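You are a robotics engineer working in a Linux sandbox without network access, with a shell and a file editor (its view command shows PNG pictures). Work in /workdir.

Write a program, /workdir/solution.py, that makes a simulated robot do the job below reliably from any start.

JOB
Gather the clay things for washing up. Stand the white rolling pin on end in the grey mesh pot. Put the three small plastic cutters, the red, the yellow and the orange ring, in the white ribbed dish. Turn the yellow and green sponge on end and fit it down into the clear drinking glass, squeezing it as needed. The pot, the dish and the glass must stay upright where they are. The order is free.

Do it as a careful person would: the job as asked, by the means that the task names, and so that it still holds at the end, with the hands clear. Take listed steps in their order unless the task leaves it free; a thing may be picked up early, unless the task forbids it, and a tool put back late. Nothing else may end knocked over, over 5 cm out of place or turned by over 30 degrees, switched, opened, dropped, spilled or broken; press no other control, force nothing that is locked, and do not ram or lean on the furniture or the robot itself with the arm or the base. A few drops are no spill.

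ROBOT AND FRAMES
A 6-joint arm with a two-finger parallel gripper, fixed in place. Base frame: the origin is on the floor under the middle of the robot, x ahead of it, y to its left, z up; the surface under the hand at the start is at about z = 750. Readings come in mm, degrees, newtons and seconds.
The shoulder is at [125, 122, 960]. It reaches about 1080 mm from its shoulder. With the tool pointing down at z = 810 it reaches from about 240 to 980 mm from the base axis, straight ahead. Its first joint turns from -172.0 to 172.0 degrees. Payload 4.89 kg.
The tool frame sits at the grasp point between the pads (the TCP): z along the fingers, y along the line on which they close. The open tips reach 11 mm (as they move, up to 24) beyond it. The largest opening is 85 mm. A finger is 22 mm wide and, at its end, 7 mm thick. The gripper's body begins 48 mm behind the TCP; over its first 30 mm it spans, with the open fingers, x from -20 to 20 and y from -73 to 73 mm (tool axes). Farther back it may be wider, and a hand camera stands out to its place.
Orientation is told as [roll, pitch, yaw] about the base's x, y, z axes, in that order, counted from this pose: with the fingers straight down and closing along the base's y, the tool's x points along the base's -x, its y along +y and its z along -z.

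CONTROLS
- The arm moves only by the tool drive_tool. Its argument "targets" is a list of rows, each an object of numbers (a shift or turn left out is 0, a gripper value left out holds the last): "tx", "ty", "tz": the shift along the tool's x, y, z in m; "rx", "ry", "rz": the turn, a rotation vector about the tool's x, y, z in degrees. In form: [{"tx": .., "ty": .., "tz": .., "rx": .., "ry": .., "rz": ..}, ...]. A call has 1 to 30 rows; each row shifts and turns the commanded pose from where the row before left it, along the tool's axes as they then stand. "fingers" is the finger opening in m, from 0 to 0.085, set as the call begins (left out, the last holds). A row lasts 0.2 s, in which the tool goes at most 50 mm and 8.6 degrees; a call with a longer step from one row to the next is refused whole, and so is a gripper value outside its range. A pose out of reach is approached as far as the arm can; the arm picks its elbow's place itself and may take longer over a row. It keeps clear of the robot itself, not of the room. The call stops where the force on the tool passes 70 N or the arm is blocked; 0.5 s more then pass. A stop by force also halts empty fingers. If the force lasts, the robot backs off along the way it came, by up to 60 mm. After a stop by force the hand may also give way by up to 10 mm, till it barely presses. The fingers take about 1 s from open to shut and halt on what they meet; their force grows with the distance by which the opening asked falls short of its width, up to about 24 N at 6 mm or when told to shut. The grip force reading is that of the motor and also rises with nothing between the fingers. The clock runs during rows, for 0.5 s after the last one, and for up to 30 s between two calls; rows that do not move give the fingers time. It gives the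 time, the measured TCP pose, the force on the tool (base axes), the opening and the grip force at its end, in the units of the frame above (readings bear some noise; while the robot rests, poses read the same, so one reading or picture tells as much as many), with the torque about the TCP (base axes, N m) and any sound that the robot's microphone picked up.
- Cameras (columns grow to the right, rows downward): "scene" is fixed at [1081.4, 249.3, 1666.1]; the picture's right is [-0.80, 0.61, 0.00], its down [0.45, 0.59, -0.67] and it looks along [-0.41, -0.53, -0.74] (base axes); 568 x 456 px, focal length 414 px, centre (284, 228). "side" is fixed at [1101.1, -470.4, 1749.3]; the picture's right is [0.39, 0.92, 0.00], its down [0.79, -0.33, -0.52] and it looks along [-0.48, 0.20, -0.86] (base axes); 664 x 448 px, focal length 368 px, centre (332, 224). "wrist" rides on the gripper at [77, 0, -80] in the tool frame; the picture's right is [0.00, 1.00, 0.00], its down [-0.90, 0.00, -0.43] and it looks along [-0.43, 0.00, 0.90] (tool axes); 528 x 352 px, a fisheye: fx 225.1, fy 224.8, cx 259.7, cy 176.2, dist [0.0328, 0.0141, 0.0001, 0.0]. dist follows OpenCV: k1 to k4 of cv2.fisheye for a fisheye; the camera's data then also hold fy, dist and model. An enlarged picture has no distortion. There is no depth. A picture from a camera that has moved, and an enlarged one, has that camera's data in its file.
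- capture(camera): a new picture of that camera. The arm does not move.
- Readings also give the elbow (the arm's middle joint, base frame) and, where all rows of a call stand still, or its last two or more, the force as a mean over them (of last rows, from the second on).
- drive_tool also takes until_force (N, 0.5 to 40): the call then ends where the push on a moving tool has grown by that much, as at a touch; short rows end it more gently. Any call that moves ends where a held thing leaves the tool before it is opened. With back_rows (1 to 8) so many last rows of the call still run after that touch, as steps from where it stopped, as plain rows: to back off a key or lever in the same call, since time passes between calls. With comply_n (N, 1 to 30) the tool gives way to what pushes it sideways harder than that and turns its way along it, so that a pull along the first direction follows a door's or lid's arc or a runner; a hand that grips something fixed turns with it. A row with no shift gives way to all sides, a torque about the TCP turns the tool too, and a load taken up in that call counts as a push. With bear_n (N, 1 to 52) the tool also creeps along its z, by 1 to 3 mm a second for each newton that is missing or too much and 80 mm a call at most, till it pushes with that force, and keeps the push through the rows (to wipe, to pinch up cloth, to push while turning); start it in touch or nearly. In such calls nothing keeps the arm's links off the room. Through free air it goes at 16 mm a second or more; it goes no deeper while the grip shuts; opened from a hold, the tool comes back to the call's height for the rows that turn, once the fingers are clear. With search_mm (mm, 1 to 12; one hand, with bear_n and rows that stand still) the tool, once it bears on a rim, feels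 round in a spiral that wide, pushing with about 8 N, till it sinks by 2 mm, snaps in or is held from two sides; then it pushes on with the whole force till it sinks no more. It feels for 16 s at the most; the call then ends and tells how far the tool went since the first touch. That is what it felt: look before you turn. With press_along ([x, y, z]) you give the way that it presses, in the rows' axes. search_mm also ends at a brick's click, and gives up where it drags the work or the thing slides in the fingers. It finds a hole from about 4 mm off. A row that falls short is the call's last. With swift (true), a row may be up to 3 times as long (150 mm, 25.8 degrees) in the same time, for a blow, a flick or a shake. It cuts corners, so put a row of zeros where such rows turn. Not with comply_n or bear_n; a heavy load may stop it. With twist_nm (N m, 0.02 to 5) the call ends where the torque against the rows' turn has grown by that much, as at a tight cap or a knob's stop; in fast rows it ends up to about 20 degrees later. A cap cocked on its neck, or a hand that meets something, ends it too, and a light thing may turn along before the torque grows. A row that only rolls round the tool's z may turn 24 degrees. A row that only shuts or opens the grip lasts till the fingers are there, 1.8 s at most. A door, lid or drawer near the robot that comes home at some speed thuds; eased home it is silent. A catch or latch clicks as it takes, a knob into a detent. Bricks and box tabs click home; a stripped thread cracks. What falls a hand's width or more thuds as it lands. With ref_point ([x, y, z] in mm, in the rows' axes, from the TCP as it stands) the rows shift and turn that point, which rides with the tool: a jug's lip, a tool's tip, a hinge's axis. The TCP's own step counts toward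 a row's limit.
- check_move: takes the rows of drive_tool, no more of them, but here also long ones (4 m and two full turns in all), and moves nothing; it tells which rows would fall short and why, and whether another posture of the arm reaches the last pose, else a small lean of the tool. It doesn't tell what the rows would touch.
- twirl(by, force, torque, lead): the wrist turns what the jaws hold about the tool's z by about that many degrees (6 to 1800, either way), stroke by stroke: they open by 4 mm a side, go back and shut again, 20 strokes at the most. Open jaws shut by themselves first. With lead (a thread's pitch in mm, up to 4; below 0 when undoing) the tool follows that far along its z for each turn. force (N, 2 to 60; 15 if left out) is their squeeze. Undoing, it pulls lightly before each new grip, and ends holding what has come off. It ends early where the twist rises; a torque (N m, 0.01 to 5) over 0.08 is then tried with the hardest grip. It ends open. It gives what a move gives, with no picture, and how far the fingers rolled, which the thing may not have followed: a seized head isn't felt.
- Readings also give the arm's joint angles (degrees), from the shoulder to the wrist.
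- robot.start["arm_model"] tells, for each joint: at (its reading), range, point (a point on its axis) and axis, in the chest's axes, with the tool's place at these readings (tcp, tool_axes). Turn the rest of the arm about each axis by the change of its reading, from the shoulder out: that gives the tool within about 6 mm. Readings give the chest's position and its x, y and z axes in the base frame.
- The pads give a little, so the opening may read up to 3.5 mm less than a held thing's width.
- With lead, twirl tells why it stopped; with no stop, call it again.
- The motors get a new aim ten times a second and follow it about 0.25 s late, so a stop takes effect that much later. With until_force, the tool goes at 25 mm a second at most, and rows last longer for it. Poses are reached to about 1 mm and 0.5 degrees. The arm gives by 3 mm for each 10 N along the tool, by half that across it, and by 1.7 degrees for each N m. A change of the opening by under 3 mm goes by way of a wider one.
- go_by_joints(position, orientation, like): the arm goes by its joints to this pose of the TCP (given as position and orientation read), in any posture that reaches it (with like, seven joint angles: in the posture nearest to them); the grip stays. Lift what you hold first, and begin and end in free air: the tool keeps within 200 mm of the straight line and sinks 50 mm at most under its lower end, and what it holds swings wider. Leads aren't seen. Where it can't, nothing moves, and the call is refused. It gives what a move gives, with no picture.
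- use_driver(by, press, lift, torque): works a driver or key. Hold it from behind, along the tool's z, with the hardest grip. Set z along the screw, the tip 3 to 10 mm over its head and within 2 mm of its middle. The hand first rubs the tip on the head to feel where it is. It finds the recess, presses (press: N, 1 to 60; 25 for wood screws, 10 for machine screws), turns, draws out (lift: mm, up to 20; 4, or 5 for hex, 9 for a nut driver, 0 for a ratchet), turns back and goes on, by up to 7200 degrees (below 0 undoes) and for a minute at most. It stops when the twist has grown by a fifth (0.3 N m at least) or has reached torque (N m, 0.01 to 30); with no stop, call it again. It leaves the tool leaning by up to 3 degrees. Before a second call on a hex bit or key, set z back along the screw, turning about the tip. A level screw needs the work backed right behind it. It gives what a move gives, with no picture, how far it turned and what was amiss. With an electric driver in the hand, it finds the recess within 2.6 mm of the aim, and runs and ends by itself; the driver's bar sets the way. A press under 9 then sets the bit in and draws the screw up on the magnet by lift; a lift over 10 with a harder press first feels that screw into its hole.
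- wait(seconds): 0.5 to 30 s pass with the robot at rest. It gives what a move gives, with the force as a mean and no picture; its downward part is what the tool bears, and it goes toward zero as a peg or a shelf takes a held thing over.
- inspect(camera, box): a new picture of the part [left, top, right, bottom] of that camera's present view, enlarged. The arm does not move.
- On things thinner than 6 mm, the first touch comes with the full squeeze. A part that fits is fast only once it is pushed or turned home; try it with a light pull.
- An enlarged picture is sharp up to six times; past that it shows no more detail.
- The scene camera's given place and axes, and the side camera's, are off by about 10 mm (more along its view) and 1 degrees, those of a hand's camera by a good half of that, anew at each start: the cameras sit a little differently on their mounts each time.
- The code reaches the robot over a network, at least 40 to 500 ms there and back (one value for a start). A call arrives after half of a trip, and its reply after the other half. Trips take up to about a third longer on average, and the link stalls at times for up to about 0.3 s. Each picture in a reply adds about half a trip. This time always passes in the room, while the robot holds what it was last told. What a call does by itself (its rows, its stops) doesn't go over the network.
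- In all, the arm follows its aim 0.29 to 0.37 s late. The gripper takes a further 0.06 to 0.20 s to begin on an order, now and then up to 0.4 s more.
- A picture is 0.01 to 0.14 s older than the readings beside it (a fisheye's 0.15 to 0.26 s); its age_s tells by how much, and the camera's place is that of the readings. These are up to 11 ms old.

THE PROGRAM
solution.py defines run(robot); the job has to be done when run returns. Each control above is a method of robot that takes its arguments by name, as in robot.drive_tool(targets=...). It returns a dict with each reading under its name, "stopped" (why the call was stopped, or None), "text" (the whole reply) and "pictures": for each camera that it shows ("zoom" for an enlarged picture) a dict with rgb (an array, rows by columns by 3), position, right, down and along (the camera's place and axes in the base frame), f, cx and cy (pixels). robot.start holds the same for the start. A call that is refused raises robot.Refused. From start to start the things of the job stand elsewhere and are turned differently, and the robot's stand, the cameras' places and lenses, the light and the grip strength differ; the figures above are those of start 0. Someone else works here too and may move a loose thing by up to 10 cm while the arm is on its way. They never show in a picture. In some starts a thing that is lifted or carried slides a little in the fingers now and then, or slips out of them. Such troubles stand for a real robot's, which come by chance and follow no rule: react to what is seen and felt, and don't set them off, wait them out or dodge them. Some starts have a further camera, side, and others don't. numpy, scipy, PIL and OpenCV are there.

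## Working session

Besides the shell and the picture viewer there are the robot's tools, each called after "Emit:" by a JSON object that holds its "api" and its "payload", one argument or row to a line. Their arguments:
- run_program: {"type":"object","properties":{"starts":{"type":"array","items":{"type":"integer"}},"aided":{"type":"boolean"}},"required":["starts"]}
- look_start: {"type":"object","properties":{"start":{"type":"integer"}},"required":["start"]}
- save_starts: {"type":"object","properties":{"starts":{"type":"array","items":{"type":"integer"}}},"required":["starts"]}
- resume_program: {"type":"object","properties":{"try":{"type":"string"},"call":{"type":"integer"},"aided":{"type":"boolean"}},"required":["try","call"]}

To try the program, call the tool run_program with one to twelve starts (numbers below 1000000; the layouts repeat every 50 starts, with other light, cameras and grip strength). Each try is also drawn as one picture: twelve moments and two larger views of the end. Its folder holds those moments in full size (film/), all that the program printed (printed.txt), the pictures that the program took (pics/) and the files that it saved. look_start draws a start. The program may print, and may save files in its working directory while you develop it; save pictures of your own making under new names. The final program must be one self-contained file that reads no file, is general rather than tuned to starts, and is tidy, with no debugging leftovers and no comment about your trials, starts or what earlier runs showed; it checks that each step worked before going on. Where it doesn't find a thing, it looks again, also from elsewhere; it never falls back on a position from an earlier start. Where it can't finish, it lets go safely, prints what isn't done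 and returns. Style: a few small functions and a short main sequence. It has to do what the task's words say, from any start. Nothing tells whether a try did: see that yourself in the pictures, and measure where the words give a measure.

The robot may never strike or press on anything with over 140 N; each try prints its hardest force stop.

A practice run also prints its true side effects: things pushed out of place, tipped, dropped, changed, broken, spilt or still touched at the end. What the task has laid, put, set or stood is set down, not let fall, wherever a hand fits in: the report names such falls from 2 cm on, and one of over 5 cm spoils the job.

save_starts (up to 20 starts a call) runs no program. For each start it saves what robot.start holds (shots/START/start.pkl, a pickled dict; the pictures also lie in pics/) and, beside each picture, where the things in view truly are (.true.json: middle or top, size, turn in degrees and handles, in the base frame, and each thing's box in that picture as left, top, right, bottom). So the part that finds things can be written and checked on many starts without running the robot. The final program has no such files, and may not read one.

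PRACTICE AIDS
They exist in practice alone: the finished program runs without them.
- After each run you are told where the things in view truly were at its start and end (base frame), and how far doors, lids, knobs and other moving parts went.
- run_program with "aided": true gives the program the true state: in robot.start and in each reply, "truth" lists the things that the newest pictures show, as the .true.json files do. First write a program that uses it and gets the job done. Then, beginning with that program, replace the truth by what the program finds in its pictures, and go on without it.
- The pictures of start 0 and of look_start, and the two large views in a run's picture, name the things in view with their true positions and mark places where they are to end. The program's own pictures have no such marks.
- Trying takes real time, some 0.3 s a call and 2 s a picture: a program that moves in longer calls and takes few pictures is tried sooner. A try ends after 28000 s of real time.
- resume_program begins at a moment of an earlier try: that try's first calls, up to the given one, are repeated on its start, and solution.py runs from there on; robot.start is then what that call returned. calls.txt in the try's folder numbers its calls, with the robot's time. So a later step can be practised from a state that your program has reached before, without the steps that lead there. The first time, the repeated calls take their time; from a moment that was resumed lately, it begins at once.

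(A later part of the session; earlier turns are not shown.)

```bash
cd /workdir && sed -n '/^# -* handling/,$p' src/d_job.py
```

```text
# ---------------------------------------------------------------- handling

def go_over(arm, move):
    arm.travel(hover(move.pose, hand_balls(move.gap, arm.load)), None if len(arm.load) else move.gap)


def line_up(arm, name, plan, height):
    """Come down to this height over the planned move, and start afresh whenever the named thing is seen to have moved."""
    for _ in range(3):
        move = needed(plan(), f"get at the {name}")
        go_over(arm, move)
        if stays(arm, name):
            if arm.feel(move.pose.p + height * UP, 5, step=8) > 5:
                raise Trouble(f"the way down to the {name} was cut short")
            if stays(arm, name):
                return move
            arm.rise()
        locate(arm, name)
    raise Trouble(f"the {name} does not stay in view")


def lower(arm, pose, beyond, force):
    """Go down to a pose, and beyond it, until the tool touches something; tells how far above the pose it ended."""
    arm.feel(pose.p - beyond * UP, force)
    return arm.pose.p[2] - pose.p[2]


def is_held(arm, name):
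    if name == "sponge":
        return arm.view().colour("sponge")[190:250, 245:275].mean() > 0.5
    return 5 < arm.gap < 34


def draw_nearer(arm):
    """Where the sponge cannot be gripped as it lies, drag it with the fingertips to where it can."""
    for _ in range(3):
        sponge = arm.room.things["sponge"]
        if plan_grasp(arm, "sponge", sponge):
            return
        shift = needed(plan_drag(arm), "shift the sponge")
        press = plan_press(arm, "sponge", sponge.size[2] - 8, shift)
        go_over(arm, press)
        if stays(arm, "sponge") and lower(arm, press.pose, 0, 6) < 8:
            arm.feel(arm.pose.p + shift, 9, step=5)
            arm.room.note("sponge", sponge._replace(at=sponge.at + 0.9 * shift))
        arm.rise()
        locate(arm, "sponge")


def pick(arm, name):
    """Grip a thing and lift it over the clutter."""
    things = arm.room.things
    locate(arm, name)
    if name == "sponge":
        draw_nearer(arm)
    grasp = line_up(arm, name, lambda: plan_grasp(arm, name, things[name]), 30)
    arm.grasps.append(grasp)
    if lower(arm, grasp.pose, 0, 4) > 4:
        raise Trouble(f"the fingers met something on the way to the {name}")
    width = things[name].size[1]
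    arm.grip(width / 2 if name == "sponge" else 0)
    if arm.gap > width + 2.5:
        arm.grip(grasp.gap)
        raise Trouble(f"the {name} lies askew between the fingers")
    del things[name]
    arm.load = load_balls(name, grasp.hold)
    arm.rise()
    if not is_held(arm, name):
        raise Trouble(f"the {name} did not come along")


def note_let_go(arm, name, height):
    """The hand holds nothing any more; the thing is taken to be under where it was held, and to be this tall."""
    x, y, _ = arm.pose.p + arm.pose.R @ arm.grasps[-1].hold.p
    width = 14 if name in CUTTERS else 60
    arm.room.note(name, Find(0, vec(x, y, TABLE + height / 2), 0, (width, width, height)))
    arm.load = ()


def let_go(arm, name, gap):
    """Open the fingers, draw them back from a long thing along their length, and rise."""
    arm.grip(gap)
    note_let_go(arm, name, np.max(placed(arm.load, arm.pose)[:, 2:].sum(axis=1)) - TABLE)
    if name not in CUTTERS:
        arm.slide(drawn_back(arm.pose).p)
    arm.rise()


def set_down(arm, name):
    """Lower the held thing into its vessel by touch, and let it go."""
    hold = arm.grasps[-1].hold
    entered, beyond, force = {"pin": (80, 30, 2.5), "sponge": (27, 0, 5)}.get(name, (27, 3, 2.5))
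    release = line_up(arm, GOALS[name], lambda: plan_release(arm, name, hold, arm.gap), entered)
    short = lower(arm, release.pose, beyond, force)
    if not is_held(arm, name):
        raise Trouble(f"the {name} slipped out")
    if short > 24:
        raise Trouble(f"the {name} met something on its way in")
    let_go(arm, name, release.gap)


def press_home(arm):
    """Push the sponge down into the glass with shut fingers; tells whether it went all the way."""
    press = needed(plan_press(arm, "glass", VESSELS["glass"].height + 4, 80 * UP), "press the sponge").pose
    arm.travel(shifted(press, 80 * UP), 0)
    short = lower(arm, press, 0, 8)
    arm.slide(press.p + 80 * UP)
    return short < 15


def recover(arm, name):
    """Get the hand free and over the clutter; what it still holds goes back where it was taken from."""
    arm.rise()
    if len(arm.load) and is_held(arm, name):
        grasp = arm.grasps[-1]
        go_over(arm, grasp)
        lower(arm, grasp.pose, 5, 3)
        let_go(arm, name, grasp.gap)
    elif len(arm.load):
        note_let_go(arm, name, 30)


def is_in(arm, name):
    """Whether the thing is seen in its vessel."""
    things, goal = arm.room.things, GOALS[name]
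    spot(arm, goal, things[goal].at)
    if name in CUTTERS:
        return showing(arm.view(things[goal].at - 20 * UP), name, things[goal]) > 20
    return showing(arm.view(), name, things[goal]) > 1000


def attempt(step, *args):
    """The result of a step, or None after trouble."""
    try:
        return step(*args)
    except Trouble as trouble:
        print("trouble:", trouble)
        return None


def take_stock(arm):
    """Survey the bench and find the vessels."""
    arm.grip(0)
    survey(arm)
    for name in VESSELS:
        locate(arm, name)
    return True


def carry(arm, name):
    pick(arm, name)
    set_down(arm, name)


def put_away(arm, name):
    """Bring a thing to its vessel, trying afresh after any trouble; tells whether it is there."""
    for _ in range(3):
        attempt(carry, arm, name)
        attempt(recover, arm, name)
        if attempt(is_in, arm, name):
            if name == "sponge" and not any(attempt(press_home, arm) for _ in range(3)):
                print("not done: the sponge is not all the way down in the glass")
            return True
    return False


def run(robot):
    arm, left = Arm(robot, Room()), list(GOALS)
    if any(attempt(take_stock, arm) for _ in range(3)):
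        for _ in range(2):
            left = [name for name in left if not put_away(arm, name)]
    attempt(arm.park)
    for name in left:
        print(f"not done: the {name} is not in the {GOALS[name]}")
```

```bash
cd /workdir && ls && wc -l src/* && cat src/d_job.py
```

```text
__pycache__
build.sh
dev
pics
runs
scratch
shots
solution.py
src
start0
tools
  154 src/a_head.py
  232 src/b_see.py
  229 src/c_arm.py
  365 src/d_job.py
  980 total
# ---------------------------------------------------------------- looking for things

def survey(arm, shift=0):
    """Photograph the whole bench, calibrate the camera, map the clutter, and guess where the job's things are."""
    room = arm.room
    arm.park()
    view = arm.view()
    arm.cast = arm.cast + colour_cast(view)
    if not room.guesses:
        room.bench = find_bench([View(view.picture, view.hand, arm.mount, arm.cast)])
    views = []
    for x, y, bearing, slant in SURVEY:
        arm.face(vec(x + shift, room.bench[2] + y + shift, TABLE), 380, bearing, slant)
        views.append(arm.view())
    arm.mount = calibrate([View(view.picture, view.hand, np.zeros(6), arm.cast) for view in views], (250, 1200, *room.bench[2:]))
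    views = [View(view.picture, view.hand, arm.mount, arm.cast) for view in views]
    room.start_map(views)
    for name in SURE:
        finds = find(name, views, Grid(room.bench, 4 if name in ("pin", "sponge") else 2))
        room.guesses[name] = [guess for guess in finds if guess.score > SURE[name] / 2 and room.allows(name, guess.at)]
        if name not in room.things and room.guesses[name]:
            room.note(name, room.guesses[name].pop(0))


def glance(arm, name, near):
    """The likely places of a thing around a place, as seen from where the hand is."""
    finds = find(name, [arm.view()], Grid.around(near, 230 if name == "pin" else 160, 1.5))
    return [thing for thing in finds if arm.room.allows(name, thing.at)]


def spot(arm, name, near):
    """Look at a thing from straight above, following it if it is not where expected; notes it and tells if it was seen."""
    for _ in range(3):
        arm.face(vec(*near[:2], TABLE), 390 if name == "pin" else 290)
        finds = glance(arm, name, near)
        if name in CUTTERS and finds:
            finds = find(name, [arm.view(finds[0].at)], Grid.around(finds[0].at, 30, 0.5))
        if not finds or finds[0].score < SURE[name]:
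            return False
        arm.room.note(name, finds[0])
        if np.linalg.norm((finds[0].at - near)[:2]) < 15:
            break
        near = finds[0].at
    return True


def locate(arm, name):
    """Find a thing: where it was last, at the other likely places, and then after a new survey."""
    room = arm.room
    for afresh in (False, True):
        if afresh:
            room.things.pop(name, None)
            survey(arm, shift=np.random.uniform(0, 50))
        if any(spot(arm, name, guess.at) for guess in [room.things.get(name), *room.guesses[name]] if guess):
            return
    raise Trouble(f"the {name} is not to be seen")


def stays(arm, name):
    """Whether a thing still shows best at its noted place; a cutter that is hidden from here is taken to be there."""
    known = arm.room.things[name].at
    finds = glance(arm, name, known)
    best = finds[0].score if finds else 0
    there = any(np.linalg.norm(at - known) < (22 if name == "pin" else 10) and score > 0.8 * best for score, at, *_ in finds)
    return there or (name in CUTTERS and best < SURE[name])


def showing(view, name, vessel):
    """The area of the thing's colour that is seen inside its vessel."""
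    shape = VESSELS[GOALS[name]]
    grid = Grid.around(vessel.at, shape.radius, 1)
    inside = np.linalg.norm(grid.xy - vessel.at[:2], axis=-1) < shape.radius - shape.wall - 2
    return colour_map([view], grid, 12 if name in CUTTERS else shape.height, name)[inside].sum()


# ---------------------------------------------------------------- planning

def load_balls(name, hold):
    """A held thing as balls in the tool's axes."""
    if name in CUTTERS:
        return np.array([(*hold.p, 8)])
    length, width, thickness = PIN if name == "pin" else SPONGE
    along = np.linspace(-1, 1, length // 15) * (length - thickness) / 2
    return placed(np.array([(x, y * (width - thickness) / 2, 0, thickness / 2) for x in along for y in (-1, 1)]), hold)


def grasp_at(thing, point, axes, foot, gap, push=0):
    """The grasp with the TCP at a point, or over it as low as the fingers can go.

    foot is the way to the thing's foot; push is how far the closing fingers push a soft thing ahead.
    """
    pose = max(Pose(point, axes), at_level(Pose(point, axes), finger_balls(14), 2), key=lambda pose: pose.p[2])
    own = np.column_stack([foot, axes[:, 1], np.cross(foot, axes[:, 1])])
    return Move(pose, int(min(gap, OPEN)), Pose((thing.at - pose.p) @ axes + (0, 0, push), axes.T @ own))


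def grasps(name, thing):
    """(cost, grasp) pairs: a cutter from above across its narrow way, a long thing with the hand aslant along it."""
    if name in CUTTERS:
        for swerve, tilt, side in itertools.product(range(0, 360, 15), (0, 6, 12, 18, 25, 32, 40), (1, -1)):
            width = np.linalg.norm(heading(swerve)[:2] * (thing.size[1], thing.size[0]), 2 if name == "orange" else 1)
            axes = tool_axes(thing.yaw + swerve, tilt, side)
            point = thing.at - (19.5 - tilt / 4) * axes[:, 2]
            cost = 0.8 * tilt + 6 * (width - thing.size[1]) + (name != "orange") * 20 * abs(heading(swerve)[1])
            yield cost, grasp_at(thing, point, axes, -UP, width + 9)
    else:
        behind, spare, push, flattest = (15, 11, 0, 50) if name == "pin" else (22, 16, 9, 65)
        for end, tilt in itertools.product((0, 180), range(25, flattest + 1, 5)):
            foot = heading(thing.yaw + end) if thing.size[0] > thing.size[2] else -UP
            axes = tool_axes(thing.yaw + end, tilt, 1)
            yield abs(tilt - 42), grasp_at(thing, thing.at - behind * foot, axes, foot, thing.size[1] + spare, push)


def releases(name, hold, gap, things):
    """(cost, release) pairs: a cutter on a free spot of the dish, a long thing upright in the middle of its vessel."""
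    mouth, shape = things[GOALS[name]].at, VESSELS[GOALS[name]]
    if name in CUTTERS:
        others = np.reshape([things[other].at[:2] for other in CUTTERS if other in things], (-1, 1, 2))
        ways = itertools.product(range(0, 360, 30), (0, 8, 16, 23, 30, 36, 42), (1, -1))
        for (azimuth, tilt, side), ahead, lift in itertools.product(ways, (-13, -6, 0, 7, 14), (0, 6, 12)):
            axes, place = tool_axes(azimuth, tilt, side), mouth + ahead * heading(azimuth)
            taken = place[:2] + np.outer((-11, 0, 11), axes[:2, 1])
            crowding = np.sum(np.maximum(0, 24 - np.linalg.norm(others - taken, axis=2).min(axis=1)))
            pose = at_level(Pose(place - axes @ hold.p, axes), finger_balls(gap), shape.floor + 1 + lift)
            yield 0.4 * tilt - abs(ahead) + 3 * crowding + 3 * lift, Move(pose, gap + 5, hold)
    else:
        height, gap = (shape.floor + PIN[0] / 2, 46) if name == "pin" else (shape.height + 3, 70)
        for azimuth in range(0, 360, 10):
            axes = np.column_stack([-UP, heading(azimuth - 90), -heading(azimuth)]) @ hold.R.T
            yield 0, Move(Pose(vec(*mouth[:2], TABLE + height) - axes @ hold.p, axes), gap, hold)


def choose(arm, options, clearance, least, ample):
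    """The best of these (cost, move) pairs, mindful also of how far the joints have to turn."""
    return cheapest([(cost + arm.effort(move.pose) / 20, move) for cost, move in options], clearance, least, ample)


def drawn_back(pose):
    return shifted(pose, -70 * pose.R[:, 2])


def plan_release(arm, name, hold, gap, ample=3):
    """A clear release, from which the hand can also be drawn back."""
    room, load = arm.room, load_balls(name, hold)

    def clearance(move):
        clear = room.clearance_down(move.pose, move.gap, load, [name, *CUTTERS])
        return clear if name in CUTTERS else min(clear, room.clearance_down(drawn_back(move.pose), move.gap, ignore=[name]))
    return choose(arm, releases(name, hold, gap, room.things), clearance, -2, ample)


def plan_grasp(arm, name, thing):
    """A clear grasp from which the thing can also be put where it belongs; grasps tried before count as less clear."""
    least, ample = (3, 12) if name == "sponge" else (-4, 6)

    def clearance(move):
        tried = sum(np.linalg.norm(move.pose.p - p) < 8 and np.trace(move.pose.R.T @ axes) > 2.98 for (p, axes), _, _ in arm.grasps)
        clear = min(ample, arm.room.clearance_down(move.pose, move.gap, load_balls(name, move.hold), [name])) - 4 * tried
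        fits = clear > least and (name in CUTTERS or plan_release(arm, name, move.hold, 30, ample=-2))
        return clear if fits else -np.inf
    return choose(arm, grasps(name, thing), clearance, least, ample)


def plan_press(arm, name, height, shift):
    """Shut fingers with their tips in the middle of a thing, this high over the bench, and free to shift from there."""
    middle, options = arm.room.things[name].at, []
    for azimuth, tilt, side in itertools.product(range(0, 360, 20), (0, 10, 20, 30, 40), (1, -1)):
        axes = tool_axes(azimuth, tilt, side)
        pose = Pose(middle - tip_reach(0) * axes[:, 2] + tilt / 6 * heading(azimuth), axes)
        options.append((tilt, Move(at_level(pose, finger_balls(0), height), 0, None)))
    return choose(arm, options, lambda move: min(arm.room.clearance_down(shifted(move.pose, part), 0, ignore=["sponge", name])
                                                 for part in np.linspace(0, shift, 4)), 0, 12)


def plan_drag(arm):
    """A shift of the sponge over free bench to where it can be gripped, if possible even when it lags behind."""
    room, sponge = arm.room, arm.room.things["sponge"]
    balls = load_balls("sponge", Pose(sponge.at, turn(UP, sponge.yaw)))

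    def grippable(shift):
        return plan_grasp(arm, "sponge", sponge._replace(at=sponge.at + shift))

    def clearance(shift):
        clear = min(room.distance_to_all(balls + (*part, 0), ["sponge"]) for part in np.linspace(shift / 8, shift, 8))
        if clear > 2 and grippable(shift) and plan_press(arm, "sponge", sponge.size[2] - 8, shift):
            return clear if grippable(0.7 * shift) else min(clear, 3)
        return -np.inf
    shifts = itertools.product(range(40, 241, 25), range(0, 360, 15))
    return cheapest([(length / 2, length * heading(azimuth)) for length, azimuth in shifts], clearance, 2, 12)


# ---------------------------------------------------------------- handling

def go_over(arm, move):
    arm.travel(hover(move.pose, hand_balls(move.gap, arm.load)), None if len(arm.load) else move.gap)


def line_up(arm, name, plan, height):
    """Come down to this height over the planned move, and start afresh whenever the named thing is seen to have moved."""
    for _ in range(3):
        move = needed(plan(), f"get at the {name}")
        go_over(arm, move)
        if stays(arm, name):
            if arm.feel(move.pose.p + height * UP, 5, step=8) > 5:
                raise Trouble(f"the way down to the {name} was cut short")
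            if stays(arm, name):
                return move
            arm.rise()
        locate(arm, name)
    raise Trouble(f"the {name} does not stay in view")


def lower(arm, pose, beyond, force):
    """Go down to a pose, and beyond it, until the tool touches something; tells how far above the pose it ended."""
    arm.feel(pose.p - beyond * UP, force)
    return arm.pose.p[2] - pose.p[2]


def is_held(arm, name):
    if name == "sponge":
        return arm.view().colour("sponge")[190:250, 245:275].mean() > 0.5
    return 5 < arm.gap < 34


def draw_nearer(arm):
    """Where the sponge cannot be gripped as it lies, drag it with the fingertips to where it can."""
    for _ in range(3):
        sponge = arm.room.things["sponge"]
        if plan_grasp(arm, "sponge", sponge):
            return
        shift = needed(plan_drag(arm), "shift the sponge")
        press = plan_press(arm, "sponge", sponge.size[2] - 8, shift)
        go_over(arm, press)
        if stays(arm, "sponge") and lower(arm, press.pose, 0, 6) < 8:
            arm.feel(arm.pose.p + shift, 9, step=5)
            arm.room.note("sponge", sponge._replace(at=sponge.at + 0.9 * shift))
        arm.rise()
        locate(arm, "sponge")


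def pick(arm, name):
    """Grip a thing and lift it over the clutter."""
    things = arm.room.things
    locate(arm, name)
    if name == "sponge":
        draw_nearer(arm)
    grasp = line_up(arm, name, lambda: plan_grasp(arm, name, things[name]), 30)
    arm.grasps.append(grasp)
    if lower(arm, grasp.pose, 0, 4) > 4:
        raise Trouble(f"the fingers met something on the way to the {name}")
    width = things[name].size[1]
    arm.grip(width / 2 if name == "sponge" else 0)
    if arm.gap > width + 2.5:
        arm.grip(grasp.gap)
        raise Trouble(f"the {name} lies askew between the fingers")
    del things[name]
    arm.load = load_balls(name, grasp.hold)
    arm.rise()
    if not is_held(arm, name):
        raise Trouble(f"the {name} did not come along")


def note_let_go(arm, name, height):
    """The hand holds nothing any more; the thing is taken to be under where it was held, and to be this tall."""
    x, y, _ = arm.pose.p + arm.pose.R @ arm.grasps[-1].hold.p
    width = 14 if name in CUTTERS else 60
    arm.room.note(name, Find(0, vec(x, y, TABLE + height / 2), 0, (width, width, height)))
    arm.load = ()


def let_go(arm, name, gap):
    """Open the fingers, draw them back from a long thing along their length, and rise."""
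    arm.grip(gap)
    note_let_go(arm, name, np.max(placed(arm.load, arm.pose)[:, 2:].sum(axis=1)) - TABLE)
    if name not in CUTTERS:
        arm.slide(drawn_back(arm.pose).p)
    arm.rise()


def set_down(arm, name):
    """Lower the held thing into its vessel by touch, and let it go."""
    hold = arm.grasps[-1].hold
    entered, beyond, force = {"pin": (80, 30, 2.5), "sponge": (27, 0, 5)}.get(name, (27, 3, 2.5))
    release = line_up(arm, GOALS[name], lambda: plan_release(arm, name, hold, arm.gap), entered)
    short = lower(arm, release.pose, beyond, force)
    if not is_held(arm, name):
        raise Trouble(f"the {name} slipped out")
    if short > 24:
        raise Trouble(f"the {name} met something on its way in")
    let_go(arm, name, release.gap)


def press_home(arm):
    """Push the sponge down into the glass with shut fingers; tells whether it went all the way."""
    press = needed(plan_press(arm, "glass", VESSELS["glass"].height + 4, 80 * UP), "press the sponge").pose
    arm.travel(shifted(press, 80 * UP), 0)
    short = lower(arm, press, 0, 8)
    arm.slide(press.p + 80 * UP)
    return short < 15


def recover(arm, name):
    """Get the hand free and over the clutter; what it still holds goes back where it was taken from."""
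    arm.rise()
    if len(arm.load) and is_held(arm, name):
        grasp = arm.grasps[-1]
        go_over(arm, grasp)
        lower(arm, grasp.pose, 5, 3)
        let_go(arm, name, grasp.gap)
    elif len(arm.load):
        note_let_go(arm, name, 30)


def is_in(arm, name):
    """Whether the thing is seen in its vessel."""
    things, goal = arm.room.things, GOALS[name]
    spot(arm, goal, things[goal].at)
    if name in CUTTERS:
        return showing(arm.view(things[goal].at - 20 * UP), name, things[goal]) > 20
    return showing(arm.view(), name, things[goal]) > 1000


def attempt(step, *args):
    """The result of a step, or None after trouble."""
    try:
        return step(*args)
    except Trouble as trouble:
        print("trouble:", trouble)
        return None


def take_stock(arm):
    """Survey the bench and find the vessels."""
    arm.grip(0)
    survey(arm)
    for name in VESSELS:
        locate(arm, name)
    return True


def carry(arm, name):
    pick(arm, name)
    set_down(arm, name)


def put_away(arm, name):
    """Bring a thing to its vessel, trying afresh after any trouble; tells whether it is there."""
    for _ in range(3):
        attempt(carry, arm, name)
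        attempt(recover, arm, name)
        if attempt(is_in, arm, name):
            if name == "sponge" and not any(attempt(press_home, arm) for _ in range(3)):
                print("not done: the sponge is not all the way down in the glass")
            return True
    return False


def run(robot):
    arm, left = Arm(robot, Room()), list(GOALS)
    if any(attempt(take_stock, arm) for _ in range(3)):
        for _ in range(2):
            left = [name for name in left if not put_away(arm, name)]
    attempt(arm.park)
    for name in left:
        print(f"not done: the {name} is not in the {GOALS[name]}")
```

```bash
cd /workdir && cat src/a_head.py && cat src/c_arm.py
```

```text
"""Gather the clay things for washing up.

The hand camera surveys the bench and is calibrated from that survey. Each thing is then looked at from
close by, gripped in a pose that keeps the arm clear of the room, set down by touch, and looked at again.
Lengths are in mm and angles in degrees, in the base frame unless the tool's axes are named.
"""
import functools
import itertools
from collections import namedtuple

import cv2
import numpy as np
from scipy import ndimage
from scipy.optimize import least_squares
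from scipy.spatial import cKDTree
from scipy.spatial.transform import Rotation

Pose = namedtuple("Pose", "p R")                    # a place, and axes as columns
Find = namedtuple("Find", "score at yaw size")      # at: a thing's middle or a vessel's mouth; yaw: of its long side
Move = namedtuple("Move", "pose gap hold")          # a grasp or a release; hold: the thing's pose in the tool's axes
Vessel = namedtuple("Vessel", "radius height wall floor circles")   # circles: radius, height, +1 if lighter outward

GOALS = {"red": "dish", "yellow": "dish", "orange": "dish", "sponge": "glass", "pin": "pot"}
CUTTERS = ("red", "yellow", "orange")
PIN, SPONGE = (225, 28, 28), (90, 60, 32)
VESSELS = {"dish": Vessel(45, 46, 8.5, 8, ((45.5, 46, -1), (40, 46, 1), (36.5, 40, 1))),
           "glass": Vessel(40, 92, 3, 12, ((40.5, 92, 1), (36.5, 92, -1), (28, 4, 1), (24, 4, -1))),
           "pot": Vessel(40, 98, 3, 4, ((41, 96, 1), (38.5, 10, 1), (33.5, 8, -1)))}
SURE = {"dish": 0.45, "glass": 0.45, "pot": 0.25, "pin": 0.55, "sponge": 0.45, "red": 0.3, "yellow": 0.45, "orange": 0.3}

# x, distance from the wall, bearing and slant of each survey view; the calibration needs slants that differ
SURVEY = ((520, 720, 90, 0), (900, 760, 120, 30), (700, 450, 150, 0), (950, 480, 180, 30),
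          (930, 200, 210, 0), (680, 170, 240, 0), (400, 130, 270, 0), (420, 400, 240, 0))

TABLE = 750.0
CLUTTER = 105                                       # nothing on the bench is taller than this
WALL_GAP = 7                                        # from the dark line at the bench's edge to the wall
WORK_WIDTH = 1050                                   # the arm keeps this near to the wall on its right
UP = np.array([0.0, 0.0, 1.0])
SHOULDER = np.array([60.0, 0.0, 960.0])
UPPER_ARM, FOREARM, WRIST_ASIDE, WRIST_LINK, HAND = 425, 392, 134, 100, 242
JOINT_RANGES = np.array([(-103, 103), (-85, 105), (12, 158), (-55, 265), (15, 143), (-170, 170)])
MOST_FOLDED = 185                                   # shoulder plus elbow, beyond which the forearm nears the robot's stand
CAMERA = np.array([77.0, 0.0, -80.0])               # in the tool's axes, as is the line of sight past the fingers
SIGHT = np.array([-0.259, 0.0, 0.966])
OPEN = 85


class Trouble(Exception):
    """A step did not work out; it may be tried afresh."""


# ---------------------------------------------------------------- geometry

def vec(*values):
    return np.array(values, float)


def unit(v):
    return v / np.linalg.norm(v, axis=-1, keepdims=True)


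def heading(azimuth):
    return vec(np.cos(np.radians(azimuth)), np.sin(np.radians(azimuth)), 0)


def turn(axis, angle):
    return Rotation.from_rotvec(np.radians(angle) * axis).as_matrix()


def ramp(x, zero, one):
    return np.clip((x - zero) / (one - zero), 0, 1)


def shifted(pose, shift):
    return Pose(pose.p + shift, pose.R)


def placed(balls, pose):
    """Balls (x, y, z, radius) that are given in a pose's axes, in the base frame."""
    return np.column_stack([pose.p + balls[:, :3] @ pose.R.T, balls[:, 3]])


def tool_axes(azimuth, tilt, camera_side):
    """Fingers tilted from straight down toward an azimuth; the camera rides ahead (1) or behind (-1)."""
    h, left = heading(azimuth), heading(azimuth + 90)
    return turn(-left, tilt) @ np.column_stack([camera_side * h, -camera_side * left, -UP])


def joints(pose):
    """The joint angles that reach a pose; the arm is stretched straight toward one that is too far."""
    x, _, z = pose.R.T
    wrist = pose.p - HAND * z - SHOULDER
    base = np.arctan2(wrist[1], wrist[0]) - np.arcsin(min(1, WRIST_ASIDE / np.hypot(*wrist[:2])))
    out, left = heading(np.degrees(base)), heading(np.degrees(base) + 90)
    link = unit(np.cross(z, left))
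    u, v = (wrist - WRIST_LINK * link) @ out, (wrist - WRIST_LINK * link)[2]
    elbow = np.arccos(np.clip((u * u + v * v - UPPER_ARM ** 2 - FOREARM ** 2) / (2 * UPPER_ARM * FOREARM), -1, 1))
    shoulder = np.arctan2(u, v) - np.arctan2(FOREARM * np.sin(elbow), UPPER_ARM + FOREARM * np.cos(elbow))
    return np.degrees([base, shoulder, elbow, shoulder + elbow + np.arctan2(link[2], link @ out),
                       np.arccos(z @ left), np.arctan2(np.cross(x, link) @ z, -link @ x)])


def strain(pose):
    """By how much the worst joint would be out of its range; below 0 the pose is within reach."""
    angles = joints(pose)
    return max(*(JOINT_RANGES[:, 0] - angles), *(angles - JOINT_RANGES[:, 1]), angles[1] + angles[2] - MOST_FOLDED)


def forward(angles):
    """The tool's pose at these joint angles, and the arm as balls in the base frame."""
    _, shoulder, bend, pitch, swivel, roll = np.radians(angles)
    out, left = heading(angles[0]), heading(angles[0] + 90)
    elbow = SHOULDER + UPPER_ARM * (out * np.sin(shoulder) + UP * np.cos(shoulder))
    end = elbow + FOREARM * (out * np.sin(shoulder + bend) + UP * np.cos(shoulder + bend))
    link = out * np.cos(shoulder + bend - pitch) - UP * np.sin(shoulder + bend - pitch)
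    z = left * np.cos(swivel) + np.cross(left, link) * np.sin(swivel)
    x = np.cross(link, z) * np.sin(roll) - link * np.cos(roll)
    wrist = end + WRIST_ASIDE * left
    centres = [*np.linspace(elbow, end, 7), end - 20 * left, end + 60 * left, wrist - 20 * link, wrist + WRIST_LINK * link]
    pose = Pose(wrist + WRIST_LINK * link + HAND * z, np.column_stack([x, np.cross(z, x), z]))
    return pose, np.column_stack([centres, [75, 70, 65] + [60] * 8])


def tip_reach(gap):
    """How far the fingertips reach beyond the TCP at this opening."""
    return np.sqrt(55 ** 2 - (gap / 2 - 7) ** 2) - 31


@functools.lru_cache()
def finger_balls(gap):
    """The fingers and their links as balls in the tool's axes."""
    y, z = gap / 2, tip_reach(gap)
    knuckle = vec(0, np.interp(gap, (0, 30, 85), (53, 58, 62)), np.interp(gap, (0, 30, 85), (-66, -75, -92)), 11)
    finger = [(x, y + 3.5, z - 3.5, 3.5) for x in (-8.5, -3, 3, 8.5)]
    finger += [(x, y + 6.8, z - back, 7) for x in (-4.5, 4.5) for back in (13, 23, 33)]
    finger += [(x, *yz, 12) for x in (-6, 6) for yz in np.linspace((y + 10, z - 46), (13, -72), 3)]
    finger += [ball + (x, 0, 0, 0) for x in (-5, 5) for ball in np.linspace((0, y + 21, z - 52, 11), knuckle, 4)]
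    finger += [(0, 24, -85, 21), (0, 0, -68, 20)]
    return np.vstack([finger, np.multiply(finger, (1, -1, 1, 1))])


def hand_balls(gap, load=()):
    """The fingers, the camera, the plug, the hand's body and what it holds, as balls in the tool's axes."""
    body = [(81, 0, -103, 24), (52, 0, -120, 14), (-44, 0, -98, 20), (-44, 0, -116, 20)]
    return np.vstack([finger_balls(gap), body, [(0, 0, -back, 47) for back in (126, 160, 200, 240, 272)], *load])


def at_level(pose, balls, height):
    """The pose, raised or lowered until the lowest of these balls of the tool is this high over the bench."""
    balls = placed(balls, pose)
    return shifted(pose, UP * (TABLE + height - np.min(balls[:, 2] - balls[:, 3])))


# ---------------------------------------------------------------- the room and the arm

class Room:
    """What is known of the room: the bench's limits, the job's things, and points at which there may be clutter."""

    def __init__(self):
        self.bench, self.things, self.guesses = (0, 0, -2000, 2000), {}, {}
        self.points, self.tree = np.zeros((0, 3)), None

    def start_map(self, views):
        """Fill the space over the bench with points, and carve away those that the views see past."""
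        self.bench = find_bench(views)
        layers = [Grid(self.bench + (10 + 0.7 * height) * vec(1, -1, 1, 0), 3).at_height(height) for height in range(3, 80, 5)]
        self.points = np.vstack([layer.reshape(-1, 3) for layer in layers])
        for view in views:
            self.carve(view)

    def carve(self, view):
        empty = view.sample(np.maximum(view.wood, view.colour("green")), self.points) > 0.95
        self.points, self.tree = self.points[~empty], None

    def note(self, name, thing):
        self.things[name], self.tree = thing, None

    def allows(self, name, at):
        """Whether a thing can be at this place: on the bench, and not where another vessel stands."""
        others = [self.things[other].at for other in VESSELS if other in self.things and other != name]
        on_bench = self.bench[0] < at[0] < self.bench[1] and at[1] > self.bench[2]
        return on_bench and all(np.linalg.norm((at - other)[:2]) > 42 for other in others)

    def clutter(self):
        """A search tree of the points that belong to none of the job's things."""
        if self.tree is None:
            points = self.points
            for name, thing in self.things.items():
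                if name in VESSELS:
                    points = points[np.hypot(*(points - thing.at).T[:2]) > VESSELS[name].radius + 8]
                else:
                    points = points[self.distance(name, points * (1, 1, 0) + thing.at * UP) > 8]
            self.tree = cKDTree(points)
        return self.tree

    def distance(self, name, points):
        thing = self.things[name]
        offset = points - thing.at
        if name in VESSELS:
            radius, _, wall, *_ = VESSELS[name]
            return np.hypot(np.hypot(*offset.T[:2]) - radius + wall / 2, np.maximum(offset[:, 2], 0)) - wall / 2
        return np.linalg.norm(np.maximum(abs(offset @ turn(UP, thing.yaw)) - np.divide(thing.size, 2), 0), axis=1)

    def distance_to_all(self, balls, ignore=()):
        """How far these balls stay from the wall, the strip's end and all that is on the bench."""
        points, y = balls[:, :3], balls[:, 1]
        distances = [self.clutter().query(points, distance_upper_bound=110)[0], y - self.bench[2], self.bench[3] - y]
        distances += [self.distance(name, points) for name in self.things if name not in ignore]
        return np.min(distances - balls[:, 3])

    def clearance(self, pose, balls, ignore=(), slack=0):
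        """How far the arm and these balls of the tool stay from everything, with the tool in this pose."""
        if strain(pose) > slack:
            return -np.inf
        arm = forward(joints(pose))[1]
        return min(self.distance_to_all(np.vstack([placed(balls, pose), arm]), ignore), np.min(arm[:, 2] - arm[:, 3]) - TABLE)

    def clearance_down(self, pose, gap, load=(), ignore=()):
        """The least clearance of the hand on the straight way down from its hovering place to this pose."""
        top = hover(pose, hand_balls(gap, load))
        if max(strain(pose), strain(top)) > 0:
            return -np.inf
        way = [self.clearance(Pose(p, pose.R), hand_balls(gap), ignore) for p in np.linspace(pose.p, top.p, 6)[:-1]]
        return min(*way, self.clearance(top, hand_balls(gap, load), ignore) - 10)


def row(a, b):
    """The row of drive_tool that leads from one pose to the next."""
    shift, spin = a.R.T @ (b.p - a.p) / 1000, Rotation.from_matrix(a.R.T @ b.R).as_rotvec(degrees=True)
    return dict(zip(("tx", "ty", "tz", "rx", "ry", "rz"), map(float, (*shift, *spin))))


def swing(start, goal, bulge):
    """Poses, one for each row, that ease the joints from start to goal while the tool bulges aside."""
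    first, last, count = joints(start), joints(goal), 3
    while True:
        shares = (1 - np.cos(np.linspace(0, np.pi, count + 1))) / 2
        path = [shifted(forward(first + t * (last - first))[0], np.sin(np.pi * t) * bulge) for t in shares]
        steps = np.array([list(row(a, b).values()) for a, b in zip(path, path[1:])])
        excess = max(np.linalg.norm(steps[:, :3], axis=1).max() / 0.047, np.linalg.norm(steps[:, 3:], axis=1).max() / 8)
        if excess <= 1:
            return path[1:]
        count = int(count * excess) + 1


class Arm:
    """The robot, its commanded pose, what it holds (as balls in the tool's axes), and its camera's calibration."""

    def __init__(self, robot, room):
        self.robot, self.room, self.now = robot, room, robot.start
        self.pose, self.load, self.grasps = self.measured(), (), []
        self.mount, self.cast = np.zeros(6), np.zeros(2)

    def measured(self):
        axes = Rotation.from_euler("xyz", self.now["orientation"], degrees=True).as_matrix() * (-1, 1, -1)
        return Pose(vec(*self.now["position"]), axes)

    @property
    def gap(self):
        return int(np.clip(round(self.now["finger_gap"]), 0, OPEN))

    def balls(self):
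        return hand_balls(self.gap, self.load)

    def drive(self, path, **options):
        """Pass through the poses; tells what stopped the tool on the way, if anything did."""
        for i in range(0, len(path), 30):
            poses = [self.pose, *path[i:i + 30]]
            try:
                self.now = self.robot.drive_tool(targets=[row(a, b) for a, b in zip(poses, poses[1:])], **options)
            except self.robot.Refused as refusal:
                raise Trouble(refusal) from refusal
            stop = self.now["stopped"] or ("a row fell short" if "out of reach" in self.now["text"] else None)
            self.pose = self.measured() if stop else poses[-1]
            if stop:
                return stop
        return None

    def line(self, to, step):
        count = int(np.linalg.norm(to - self.pose.p) / step) + 2
        return [Pose(p, self.pose.R) for p in np.linspace(self.pose.p, to, count)[1:]]

    def move(self, path, **options):
        """Pass through the poses in free air, where any stop is trouble."""
        stop = self.drive(path, **options)
        if stop:
            raise Trouble(stop)

    def slide(self, to):
        self.move(self.line(to, 15))

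    def feel(self, to, force, step=4):
        """Creep along a straight line until the push grows by this force; tells how far from its end the tool stayed."""
        start, axes = self.pose
        stop = self.drive(self.line(to, step), until_force=force)
        reached = self.measured().p
        if not stop:
            self.pose = Pose(to + 0.6 * (reached - to), axes)
        elif "row's line" in stop:
            self.pose = Pose(start + unit(to - start) * (unit(to - start) @ (reached - start)), axes)
        return np.linalg.norm(to - self.pose.p)

    def grip(self, gap):
        self.drive([self.pose], fingers=min(gap, OPEN) / 1000)

    def rise(self):
        """Go straight up, over the clutter."""
        above = hover(self.pose, self.balls()).p
        if above[2] > self.pose.p[2] + 1:
            self.slide(above)

    def travel(self, goal, gap=None):
        """Swing to a pose through free air, bulging aside where the plain way is too near to something."""
        options = {} if gap is None else {"fingers": gap / 1000}
        balls = hand_balls(max(self.gap, gap or 0), self.load)
        slack = max(0, strain(self.pose)) + 1
        need = min(25, *(self.room.clearance(pose, balls, slack=slack) - 3 for pose in (self.pose, goal)))
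        if need == -np.inf:
            raise Trouble("a pose is out of reach")
        bulges = itertools.product((0, -80, 80, -160), (0, 80, -80, 180, -180), (0, 50, 120, 220))
        for bulge in sorted(bulges, key=np.linalg.norm):
            path = swing(self.pose, goal, vec(*bulge))
            high = all(at_level(pose, balls, CLUTTER).p[2] <= pose.p[2] for pose in path)
            if high and all(self.room.clearance(pose, balls, slack=slack) >= need for pose in path):
                return self.move(path + [goal], **options)
        raise Trouble("no free way")

    def park(self):
        """Go high over the middle of the bench."""
        self.rise()
        self.travel(Pose(vec(600, -200, 1120), tool_axes(0, 0, -1)))

    def view(self, at=None):
        """A picture of the hand camera; with a place given, an enlarged one of its surroundings."""
        hand = placed(np.vstack([finger_balls(self.gap), *self.load]), self.measured())
        view = View(self.robot.capture(camera="wrist")["pictures"]["wrist"], hand, self.mount, self.cast)
        self.room.carve(view)
        if at is None:
            return view
        rows, columns = view.free.shape
        u, v = np.clip(view.project(at), 55, (columns - 55, rows - 55)).astype(int).tolist()
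        reply = self.robot.inspect(camera="wrist", box=[u - 55, v - 55, u + 55, v + 55])
        return View(reply["pictures"]["zoom"], hand, self.mount, self.cast)

    def effort(self, pose):
        """How far the joints have to turn to get to a pose."""
        return np.abs(joints(pose) - joints(self.pose)).max()

    def face(self, at, distance, bearing=None, slant=0):
        """Aim the camera at a place, slanted this much from straight down if it can be; bearing is the side it rides on."""
        balls, options = self.balls(), []
        for azimuth, tilt, side in itertools.product(range(0, 360, 30), (0, 15, 30, 45), (1, -1)):
            axes = tool_axes(azimuth, tilt, side)
            pose = Pose(at - axes @ (distance * SIGHT + CAMERA), axes)
            pose = max(pose, hover(pose, balls), key=lambda pose: pose.p[2])
            askew = self.effort(pose) / 12 if bearing is None else -15 * axes[:, 0] @ heading(bearing)
            options.append((abs(side * tilt - 15 + slant) + askew, pose))
        self.travel(needed(cheapest(options, lambda pose: self.room.clearance(pose, balls), 15, 35), "look"))


def hover(pose, balls):
    return at_level(pose, balls, CLUTTER + 25)


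def cheapest(options, clearance, least, ample):
    """Of (cost, option) pairs the cheapest, or None; each mm short of ample clearance adds to the cost."""
    lowest, best = np.inf, None
    for cost, option in sorted(options, key=lambda pair: pair[0]):
        if cost >= lowest:
            break
        clear = clearance(option)
        if clear > least and cost + 5 * max(0, ample - clear) < lowest:
            lowest, best = cost + 5 * max(0, ample - clear), option
    return best


def needed(plan, purpose):
    if plan is None:
        raise Trouble(f"there is no room to {purpose}")
    return plan
```

```bash
cd /workdir && cat src/b_see.py; cat build.sh; cat dev/ed.py; ls dev tools
```

```text
# ---------------------------------------------------------------- seeing

class Grid:
    """A level patch of the room, sampled at even steps: rows run along x, columns along y."""

    def __init__(self, limits, step):
        self.step = step
        self.xy = np.stack(np.meshgrid(np.arange(*limits[:2], step), np.arange(*limits[2:], step), indexing="ij"), -1)

    @staticmethod
    def around(at, half, step):
        return Grid((at[0] - half, at[0] + half, at[1] - half, at[1] + half), step)

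    def at_height(self, height):
        return np.dstack([self.xy, np.full(self.xy.shape[:2], TABLE + height)])

    def offsets(self, half):
        """The x and y offsets of a square kernel's cells."""
        n = int(half / self.step) + 1
        return np.mgrid[-n:n + 1, -n:n + 1] * float(self.step)

    def peaks(self, score, count, apart):
        """The places and cells of the best local maxima."""
        top = (score == ndimage.maximum_filter(score, int(apart / self.step) | 1)) & (score > 0.02)
        cells = np.argwhere(top)[np.argsort(-score[top])[:count]]
        return [(self.xy[tuple(cell)], tuple(cell)) for cell in cells]


class View:
    """A picture of the hand camera, with its true pose and its colours as logarithms relative to the bench."""

    def __init__(self, picture, hand, mount, cast):
        self.picture, self.hand = picture, hand
        axes = np.column_stack([picture[name] for name in ("right", "down", "along")])
        self.eye = picture["position"] + axes @ mount[:3]
        self.axes = axes @ Rotation.from_rotvec(mount[3:], degrees=True).as_matrix()
        red, green, blue = np.moveaxis(np.log(cv2.GaussianBlur(picture["rgb"].astype("f4"), (0, 0), 0.6) + 8), 2, 0)
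        self.redness, self.blueness = red - green - cast[0], blue - green - cast[1]
        self.free = self.unhidden()
        warm = (abs(self.redness - self.blueness - 0.33) < 0.19) & (self.blueness < -0.08)
        self.wood = self.free & warm & (abs(self.redness - 0.1) < 0.11) & (green > 4.3)
        self.light = green - (np.median(green[self.wood]) if self.wood.any() else 5.0)

    def project(self, points):
        pic = self.picture
        x, y, z = np.moveaxis((points - self.eye) @ self.axes, -1, 0)
        if "dist" in pic:
            r = np.hypot(x, y) + 1e-9
            angle = np.arctan2(r, z)
            scale = angle * np.polyval([*pic["dist"][::-1], 1], angle ** 2) / r
        else:
            scale = 1 / np.maximum(z, 1e-3)
        return pic["cx"] + pic["f"] * scale * x, pic["cy"] + pic.get("fy", pic["f"]) * scale * y

    def unhidden(self):
        """Where the picture shows the room: not on the hand, and not outside the lens's circle."""
        pic = self.picture
        free = np.ones(pic["rgb"].shape[:2], "u1")
        for *at, radius in self.hand:
            size = 1.15 * pic["f"] * (radius + 2.5) / np.linalg.norm(at - self.eye)
            cv2.circle(free, np.int32(np.clip(self.project(at), -1e4, 1e4)), int(size), 0, -1)
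        if "dist" in pic:
            rows, columns = np.indices(free.shape)
            free[np.hypot(columns - pic["cx"], rows - pic["cy"]) > 1.13 * pic["f"]] = 0
        return free > 0

    def sample(self, image, points):
        """An image of this view, read where these points of the room appear; NaN where they are hidden."""
        return ndimage.map_coordinates(np.where(self.free, image, np.nan), self.project(points)[::-1], order=1, cval=np.nan)

    def colour(self, name):
        """From 0 to 1, how well each pixel has this colour."""
        r, b, light = self.redness, self.blueness, self.light
        tests = {"red": lambda: (ramp(r, 0.3, 0.5), ramp(b, -0.22, -0.1), ramp(b, 0.36, 0.26)),
                 "orange": lambda: (ramp(r, 0.24, 0.38), ramp(b, -0.08, -0.2), ramp(r + 0.3 * b, 0.1, 0.2)),
                 "yellow": lambda: (ramp(b, -0.5, -0.8), ramp(r, 0.28, 0.2)),
                 "green": lambda: (ramp(r, -0.1, -0.3), ramp(b, -0.05, -0.15)),
                 "grey": lambda: (ramp(abs(r), 0.13, 0.07), ramp(abs(b - 0.04), 0.2, 0.12), ramp(abs(light + 0.6), 0.8, 0.55)),
                 "sponge": lambda: (np.maximum(self.colour("green"), ramp(b, -0.45, -0.65) * ramp(r, 0.28, 0.2)),),
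                 "pin": lambda: (ramp(abs(r), 0.16, 0.08), ramp(b, -0.14, -0.04), ramp(light + b, -0.4, -0.1))}
        return np.prod(tests[name](), axis=0)


def fuse(views, points, images, unseen=0.0):
    """The mean of the views' images at these points, in which near views count more."""
    total, weights = 1e-3 * unseen, 1e-3
    for view, image in zip(views, images):
        values = view.sample(image, points)
        weight = np.isfinite(values) * (300 / np.linalg.norm(points - view.eye, axis=-1)) ** 3
        total, weights = total + weight * np.nan_to_num(values), weights + weight
    return total / weights


def colour_map(views, grid, height, name, unseen=0.0):
    return fuse(views, grid.at_height(height), [view.colour(name) for view in views], unseen)


def match(image, kernel):
    return cv2.filter2D(np.float32(image), -1, np.float32(kernel), borderType=cv2.BORDER_CONSTANT)


def calibrate(views, bench):
    """The camera's offset on its mount (shift and turn), such that the sight lines of common features meet."""
    grid, sift = Grid(bench, 1.5), cv2.SIFT_create(contrastThreshold=0.02)
    points, features = grid.at_height(2), []
    for view in views:
        flat = view.sample(np.clip(np.exp(view.light) * 150, 0, 255), points)
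        keys, looks = sift.detectAndCompute(np.uint8(np.nan_to_num(flat)), np.uint8(np.isfinite(flat)))
        features.append((np.array([points[0, 0] + grid.step * vec(key.pt[1], key.pt[0], 0) for key in keys]), looks))
    pairs, spots = [], []
    for i, j in itertools.combinations(range(len(views)), 2):
        for best, second in cv2.BFMatcher().knnMatch(features[i][1], features[j][1], k=2):
            a, b = features[i][0][best.queryIdx], features[j][0][best.trainIdx]
            if best.distance < 0.8 * second.distance and np.linalg.norm(a - b) < 50:
                pairs.append((i, j))
                spots.append((a, b))
    eyes, axes = np.array([v.eye for v in views])[pairs], np.array([v.axes for v in views])[pairs]
    rays = np.einsum("nkij,nki->nkj", axes, unit(spots - eyes))

    def misses(mount, tolerance):
        moved = eyes + axes @ mount[:3]
        lines = np.einsum("nkij,nkj->nki", axes, rays @ Rotation.from_rotvec(mount[3:], degrees=True).as_matrix().T)
        apart = np.sum((moved[:, 1] - moved[:, 0]) * unit(np.cross(lines[:, 0], lines[:, 1])), axis=1)
        return np.r_[np.sign(apart) * np.sqrt(np.log1p((apart / tolerance) ** 2)), mount[:3] / 7, mount[3:] / 0.7]

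    mount = np.zeros(6)
    for tolerance in (8, 2, 0.5):
        mount = least_squares(misses, mount, args=[tolerance]).x
    return mount


def colour_cast(view):
    """How far the light's colour puts the wood in front of the robot off its usual redness and blueness."""
    points = Grid((700, 1050, -400, 100), 4).at_height(0)
    return vec(*(np.nanmedian(view.sample(image, points)) for image in (view.redness, view.blueness))) - (0.12, -0.26)


def find_bench(views):
    """The near and far edges of the bench, the wall on its right, and the left end of the working strip."""
    grid = Grid((150, 1400, -1100, 100), 3)
    x, y = grid.xy[:, 0, 0], grid.xy[0, :, 1]
    wood = fuse(views, grid.at_height(0), [view.wood for view in views]) > 0.5
    end = y[(wood.sum(axis=0) * grid.step < 80) & (y < -300)].max(initial=y[0])
    along = wood[:, y > end].sum(axis=1) * grid.step > 80
    if along.sum() < 50:
        raise Trouble("the bench is not in view")
    light = np.median(fuse(views, grid.at_height(0)[along], [view.light for view in views]), axis=0)
    wall = y[np.argmin(np.where(abs(y - end) < 45, light, np.inf))] - WALL_GAP
    return x[along][0], x[along][-1], wall, wall + WORK_WIDTH


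def circle_score(views, grid, radius, height, sign):
    """For each centre: how much of a level circle shows as an edge in the views, and how much of it they see."""
    edges, seen = 0, 0
    for view in views:
        light = cv2.GaussianBlur(view.sample(view.light + view.blueness / 2, grid.at_height(height)), (3, 3), 0.6)
        slopes = np.array(np.gradient(light, grid.step))
        slopes /= np.sqrt(np.sum(slopes ** 2, axis=0) + 0.02 ** 2)
        edges, seen = edges + np.nan_to_num(slopes), seen + np.isfinite(slopes[0])
    offsets = grid.offsets(radius + 2 * grid.step)
    ring = ramp(abs(np.hypot(*offsets) - radius), grid.step, 0)
    ring /= ring.sum()
    return sum(match(edge, sign * ring * offset / radius) for edge, offset in zip(edges, offsets)), match(seen, ring)


def find_vessel(views, grid, name):
    """Places where the vessel's circles show as edges, each at its own height; the pot also needs a grey floor."""
    vessel = VESSELS[name]
    edges, seen = np.sum([circle_score(views, grid, *circle) for circle in vessel.circles], axis=0)
    score = edges / (seen + 0.15 * len(vessel.circles) * len(views) ** 0.5)
    if name == "pot":
        floor = np.hypot(*grid.offsets(30)) < 30
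        score *= match(colour_map(views, grid, vessel.floor, "grey", 0.7), floor / floor.sum())
    return [Find(score[cell], vec(*at, TABLE + vessel.height), 0, None) for at, cell in grid.peaks(score, 3, 60)]


def find_box(image, grid, size, margin=8):
    """The places and headings at which a box's footprint is filled and its border is not."""
    x, y = grid.offsets(np.hypot(*size[:2]) / 2 + 2 * margin)
    yaws, scores = np.arange(0, 180, 1.5 * grid.step), []
    for yaw in yaws:
        c, s, _ = heading(yaw)
        out = np.maximum(abs(c * x + s * y) - size[0] / 2, abs(c * y - s * x) - size[1] / 2)
        inside = ramp(out, grid.step / 2, -grid.step / 2)
        border = ramp(out, margin + grid.step, margin) - inside
        scores.append(match(image, inside / inside.sum() - border / border.sum()))
    score, best = np.max(scores, axis=0), np.argmax(scores, axis=0)
    return [Find(score[cell], vec(*at, TABLE + size[2] / 2), yaws[best[cell]], size) for at, cell in grid.peaks(score, 2, 80)]


def find_pin(views, grid):
    return find_box(colour_map(views, grid, PIN[2] / 2, "pin", 0.5), grid, PIN)


def find_sponge(views, grid):
    """The sponge, on whichever of its three faces it rests."""
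    finds = []
    for size in itertools.permutations(SPONGE):
        if size[0] > size[1]:
            footprint = np.min([colour_map(views, grid, height, "sponge", 0.5) for height in (3, size[2] - 1)], axis=0)
            finds += find_box(footprint, grid, size)
    return sorted(finds, key=lambda find: -find.score)


def find_cutter(views, grid, name):
    """Spots of the cutter's colour and size; the heading is that of the spot's flattest sides."""
    image = colour_map(views, grid, 7, name)
    x, y = grid.offsets(20)
    distance = np.hypot(x, y)
    body = (distance < 9) & (distance > 5) if name == "orange" else distance < 7
    border = (distance > 13) & (distance < 19)
    score = match(image, body / body.sum() - 2.5 * border / border.sum())
    finds = []
    for at, cell in grid.peaks(score, 4, 20):
        spot = grid.xy[(image > 0.4 * score[cell]) & (np.linalg.norm(grid.xy - at, axis=-1) < 13)]
        widths = {yaw: np.ptp(spot @ heading(yaw + 90)[:2]) + grid.step for yaw in range(0, 180, 5)}
        yaw = min(widths, key=widths.get)
        middle = cv2.moments(cv2.convexHull(np.float32(spot - at)))
        at = at + vec(middle["m10"], middle["m01"]) / (middle["m00"] + 1e-6)
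        finds.append(Find(score[cell], vec(*at, TABLE + 7), yaw, (widths[(yaw + 90) % 180], widths[yaw], 13)))
    return finds


def find(name, views, grid):
    """The likely places of a thing, the best first."""
    if name in VESSELS:
        return find_vessel(views, grid, name)
    if name in CUTTERS:
        return find_cutter(views, grid, name)
    return find_pin(views, grid) if name == "pin" else find_sponge(views, grid)


#!/bin/sh
cd /workdir
if [ -n "$1" ]; then cat src/*.py dev/harness.py $(shift; echo $@) > solution.py; else cat src/*.py > solution.py; fi
python3 -m py_compile solution.py && wc -l solution.py
class F:
    def __init__(s,p): s.p='/workdir/'+p; s.s=open(s.p).read()
    def rep(s,a,b):
        assert s.s.count(a)==1,(s.s.count(a),a); s.s=s.s.replace(a,b); s.save(); return s
    def cut(s,a,b,new):
        i=s.s.index(a); j=s.s.index(b,i+1) if b else len(s.s); s.s=s.s[:i]+new+s.s[j:]; s.save(); return s
    def save(s): open(s.p,'w').write(s.s)
dev:
calib.py
core0.py
drop.py
e1.py
e2.py
e3.py
e4.py
e5.py
ed.py
evalsee.py
harness.py
kin0.py
lib.py
probe_self.py

tools:
geo.py
lg
mont.py
scan.py
slides.py
sumry
tab.py
```

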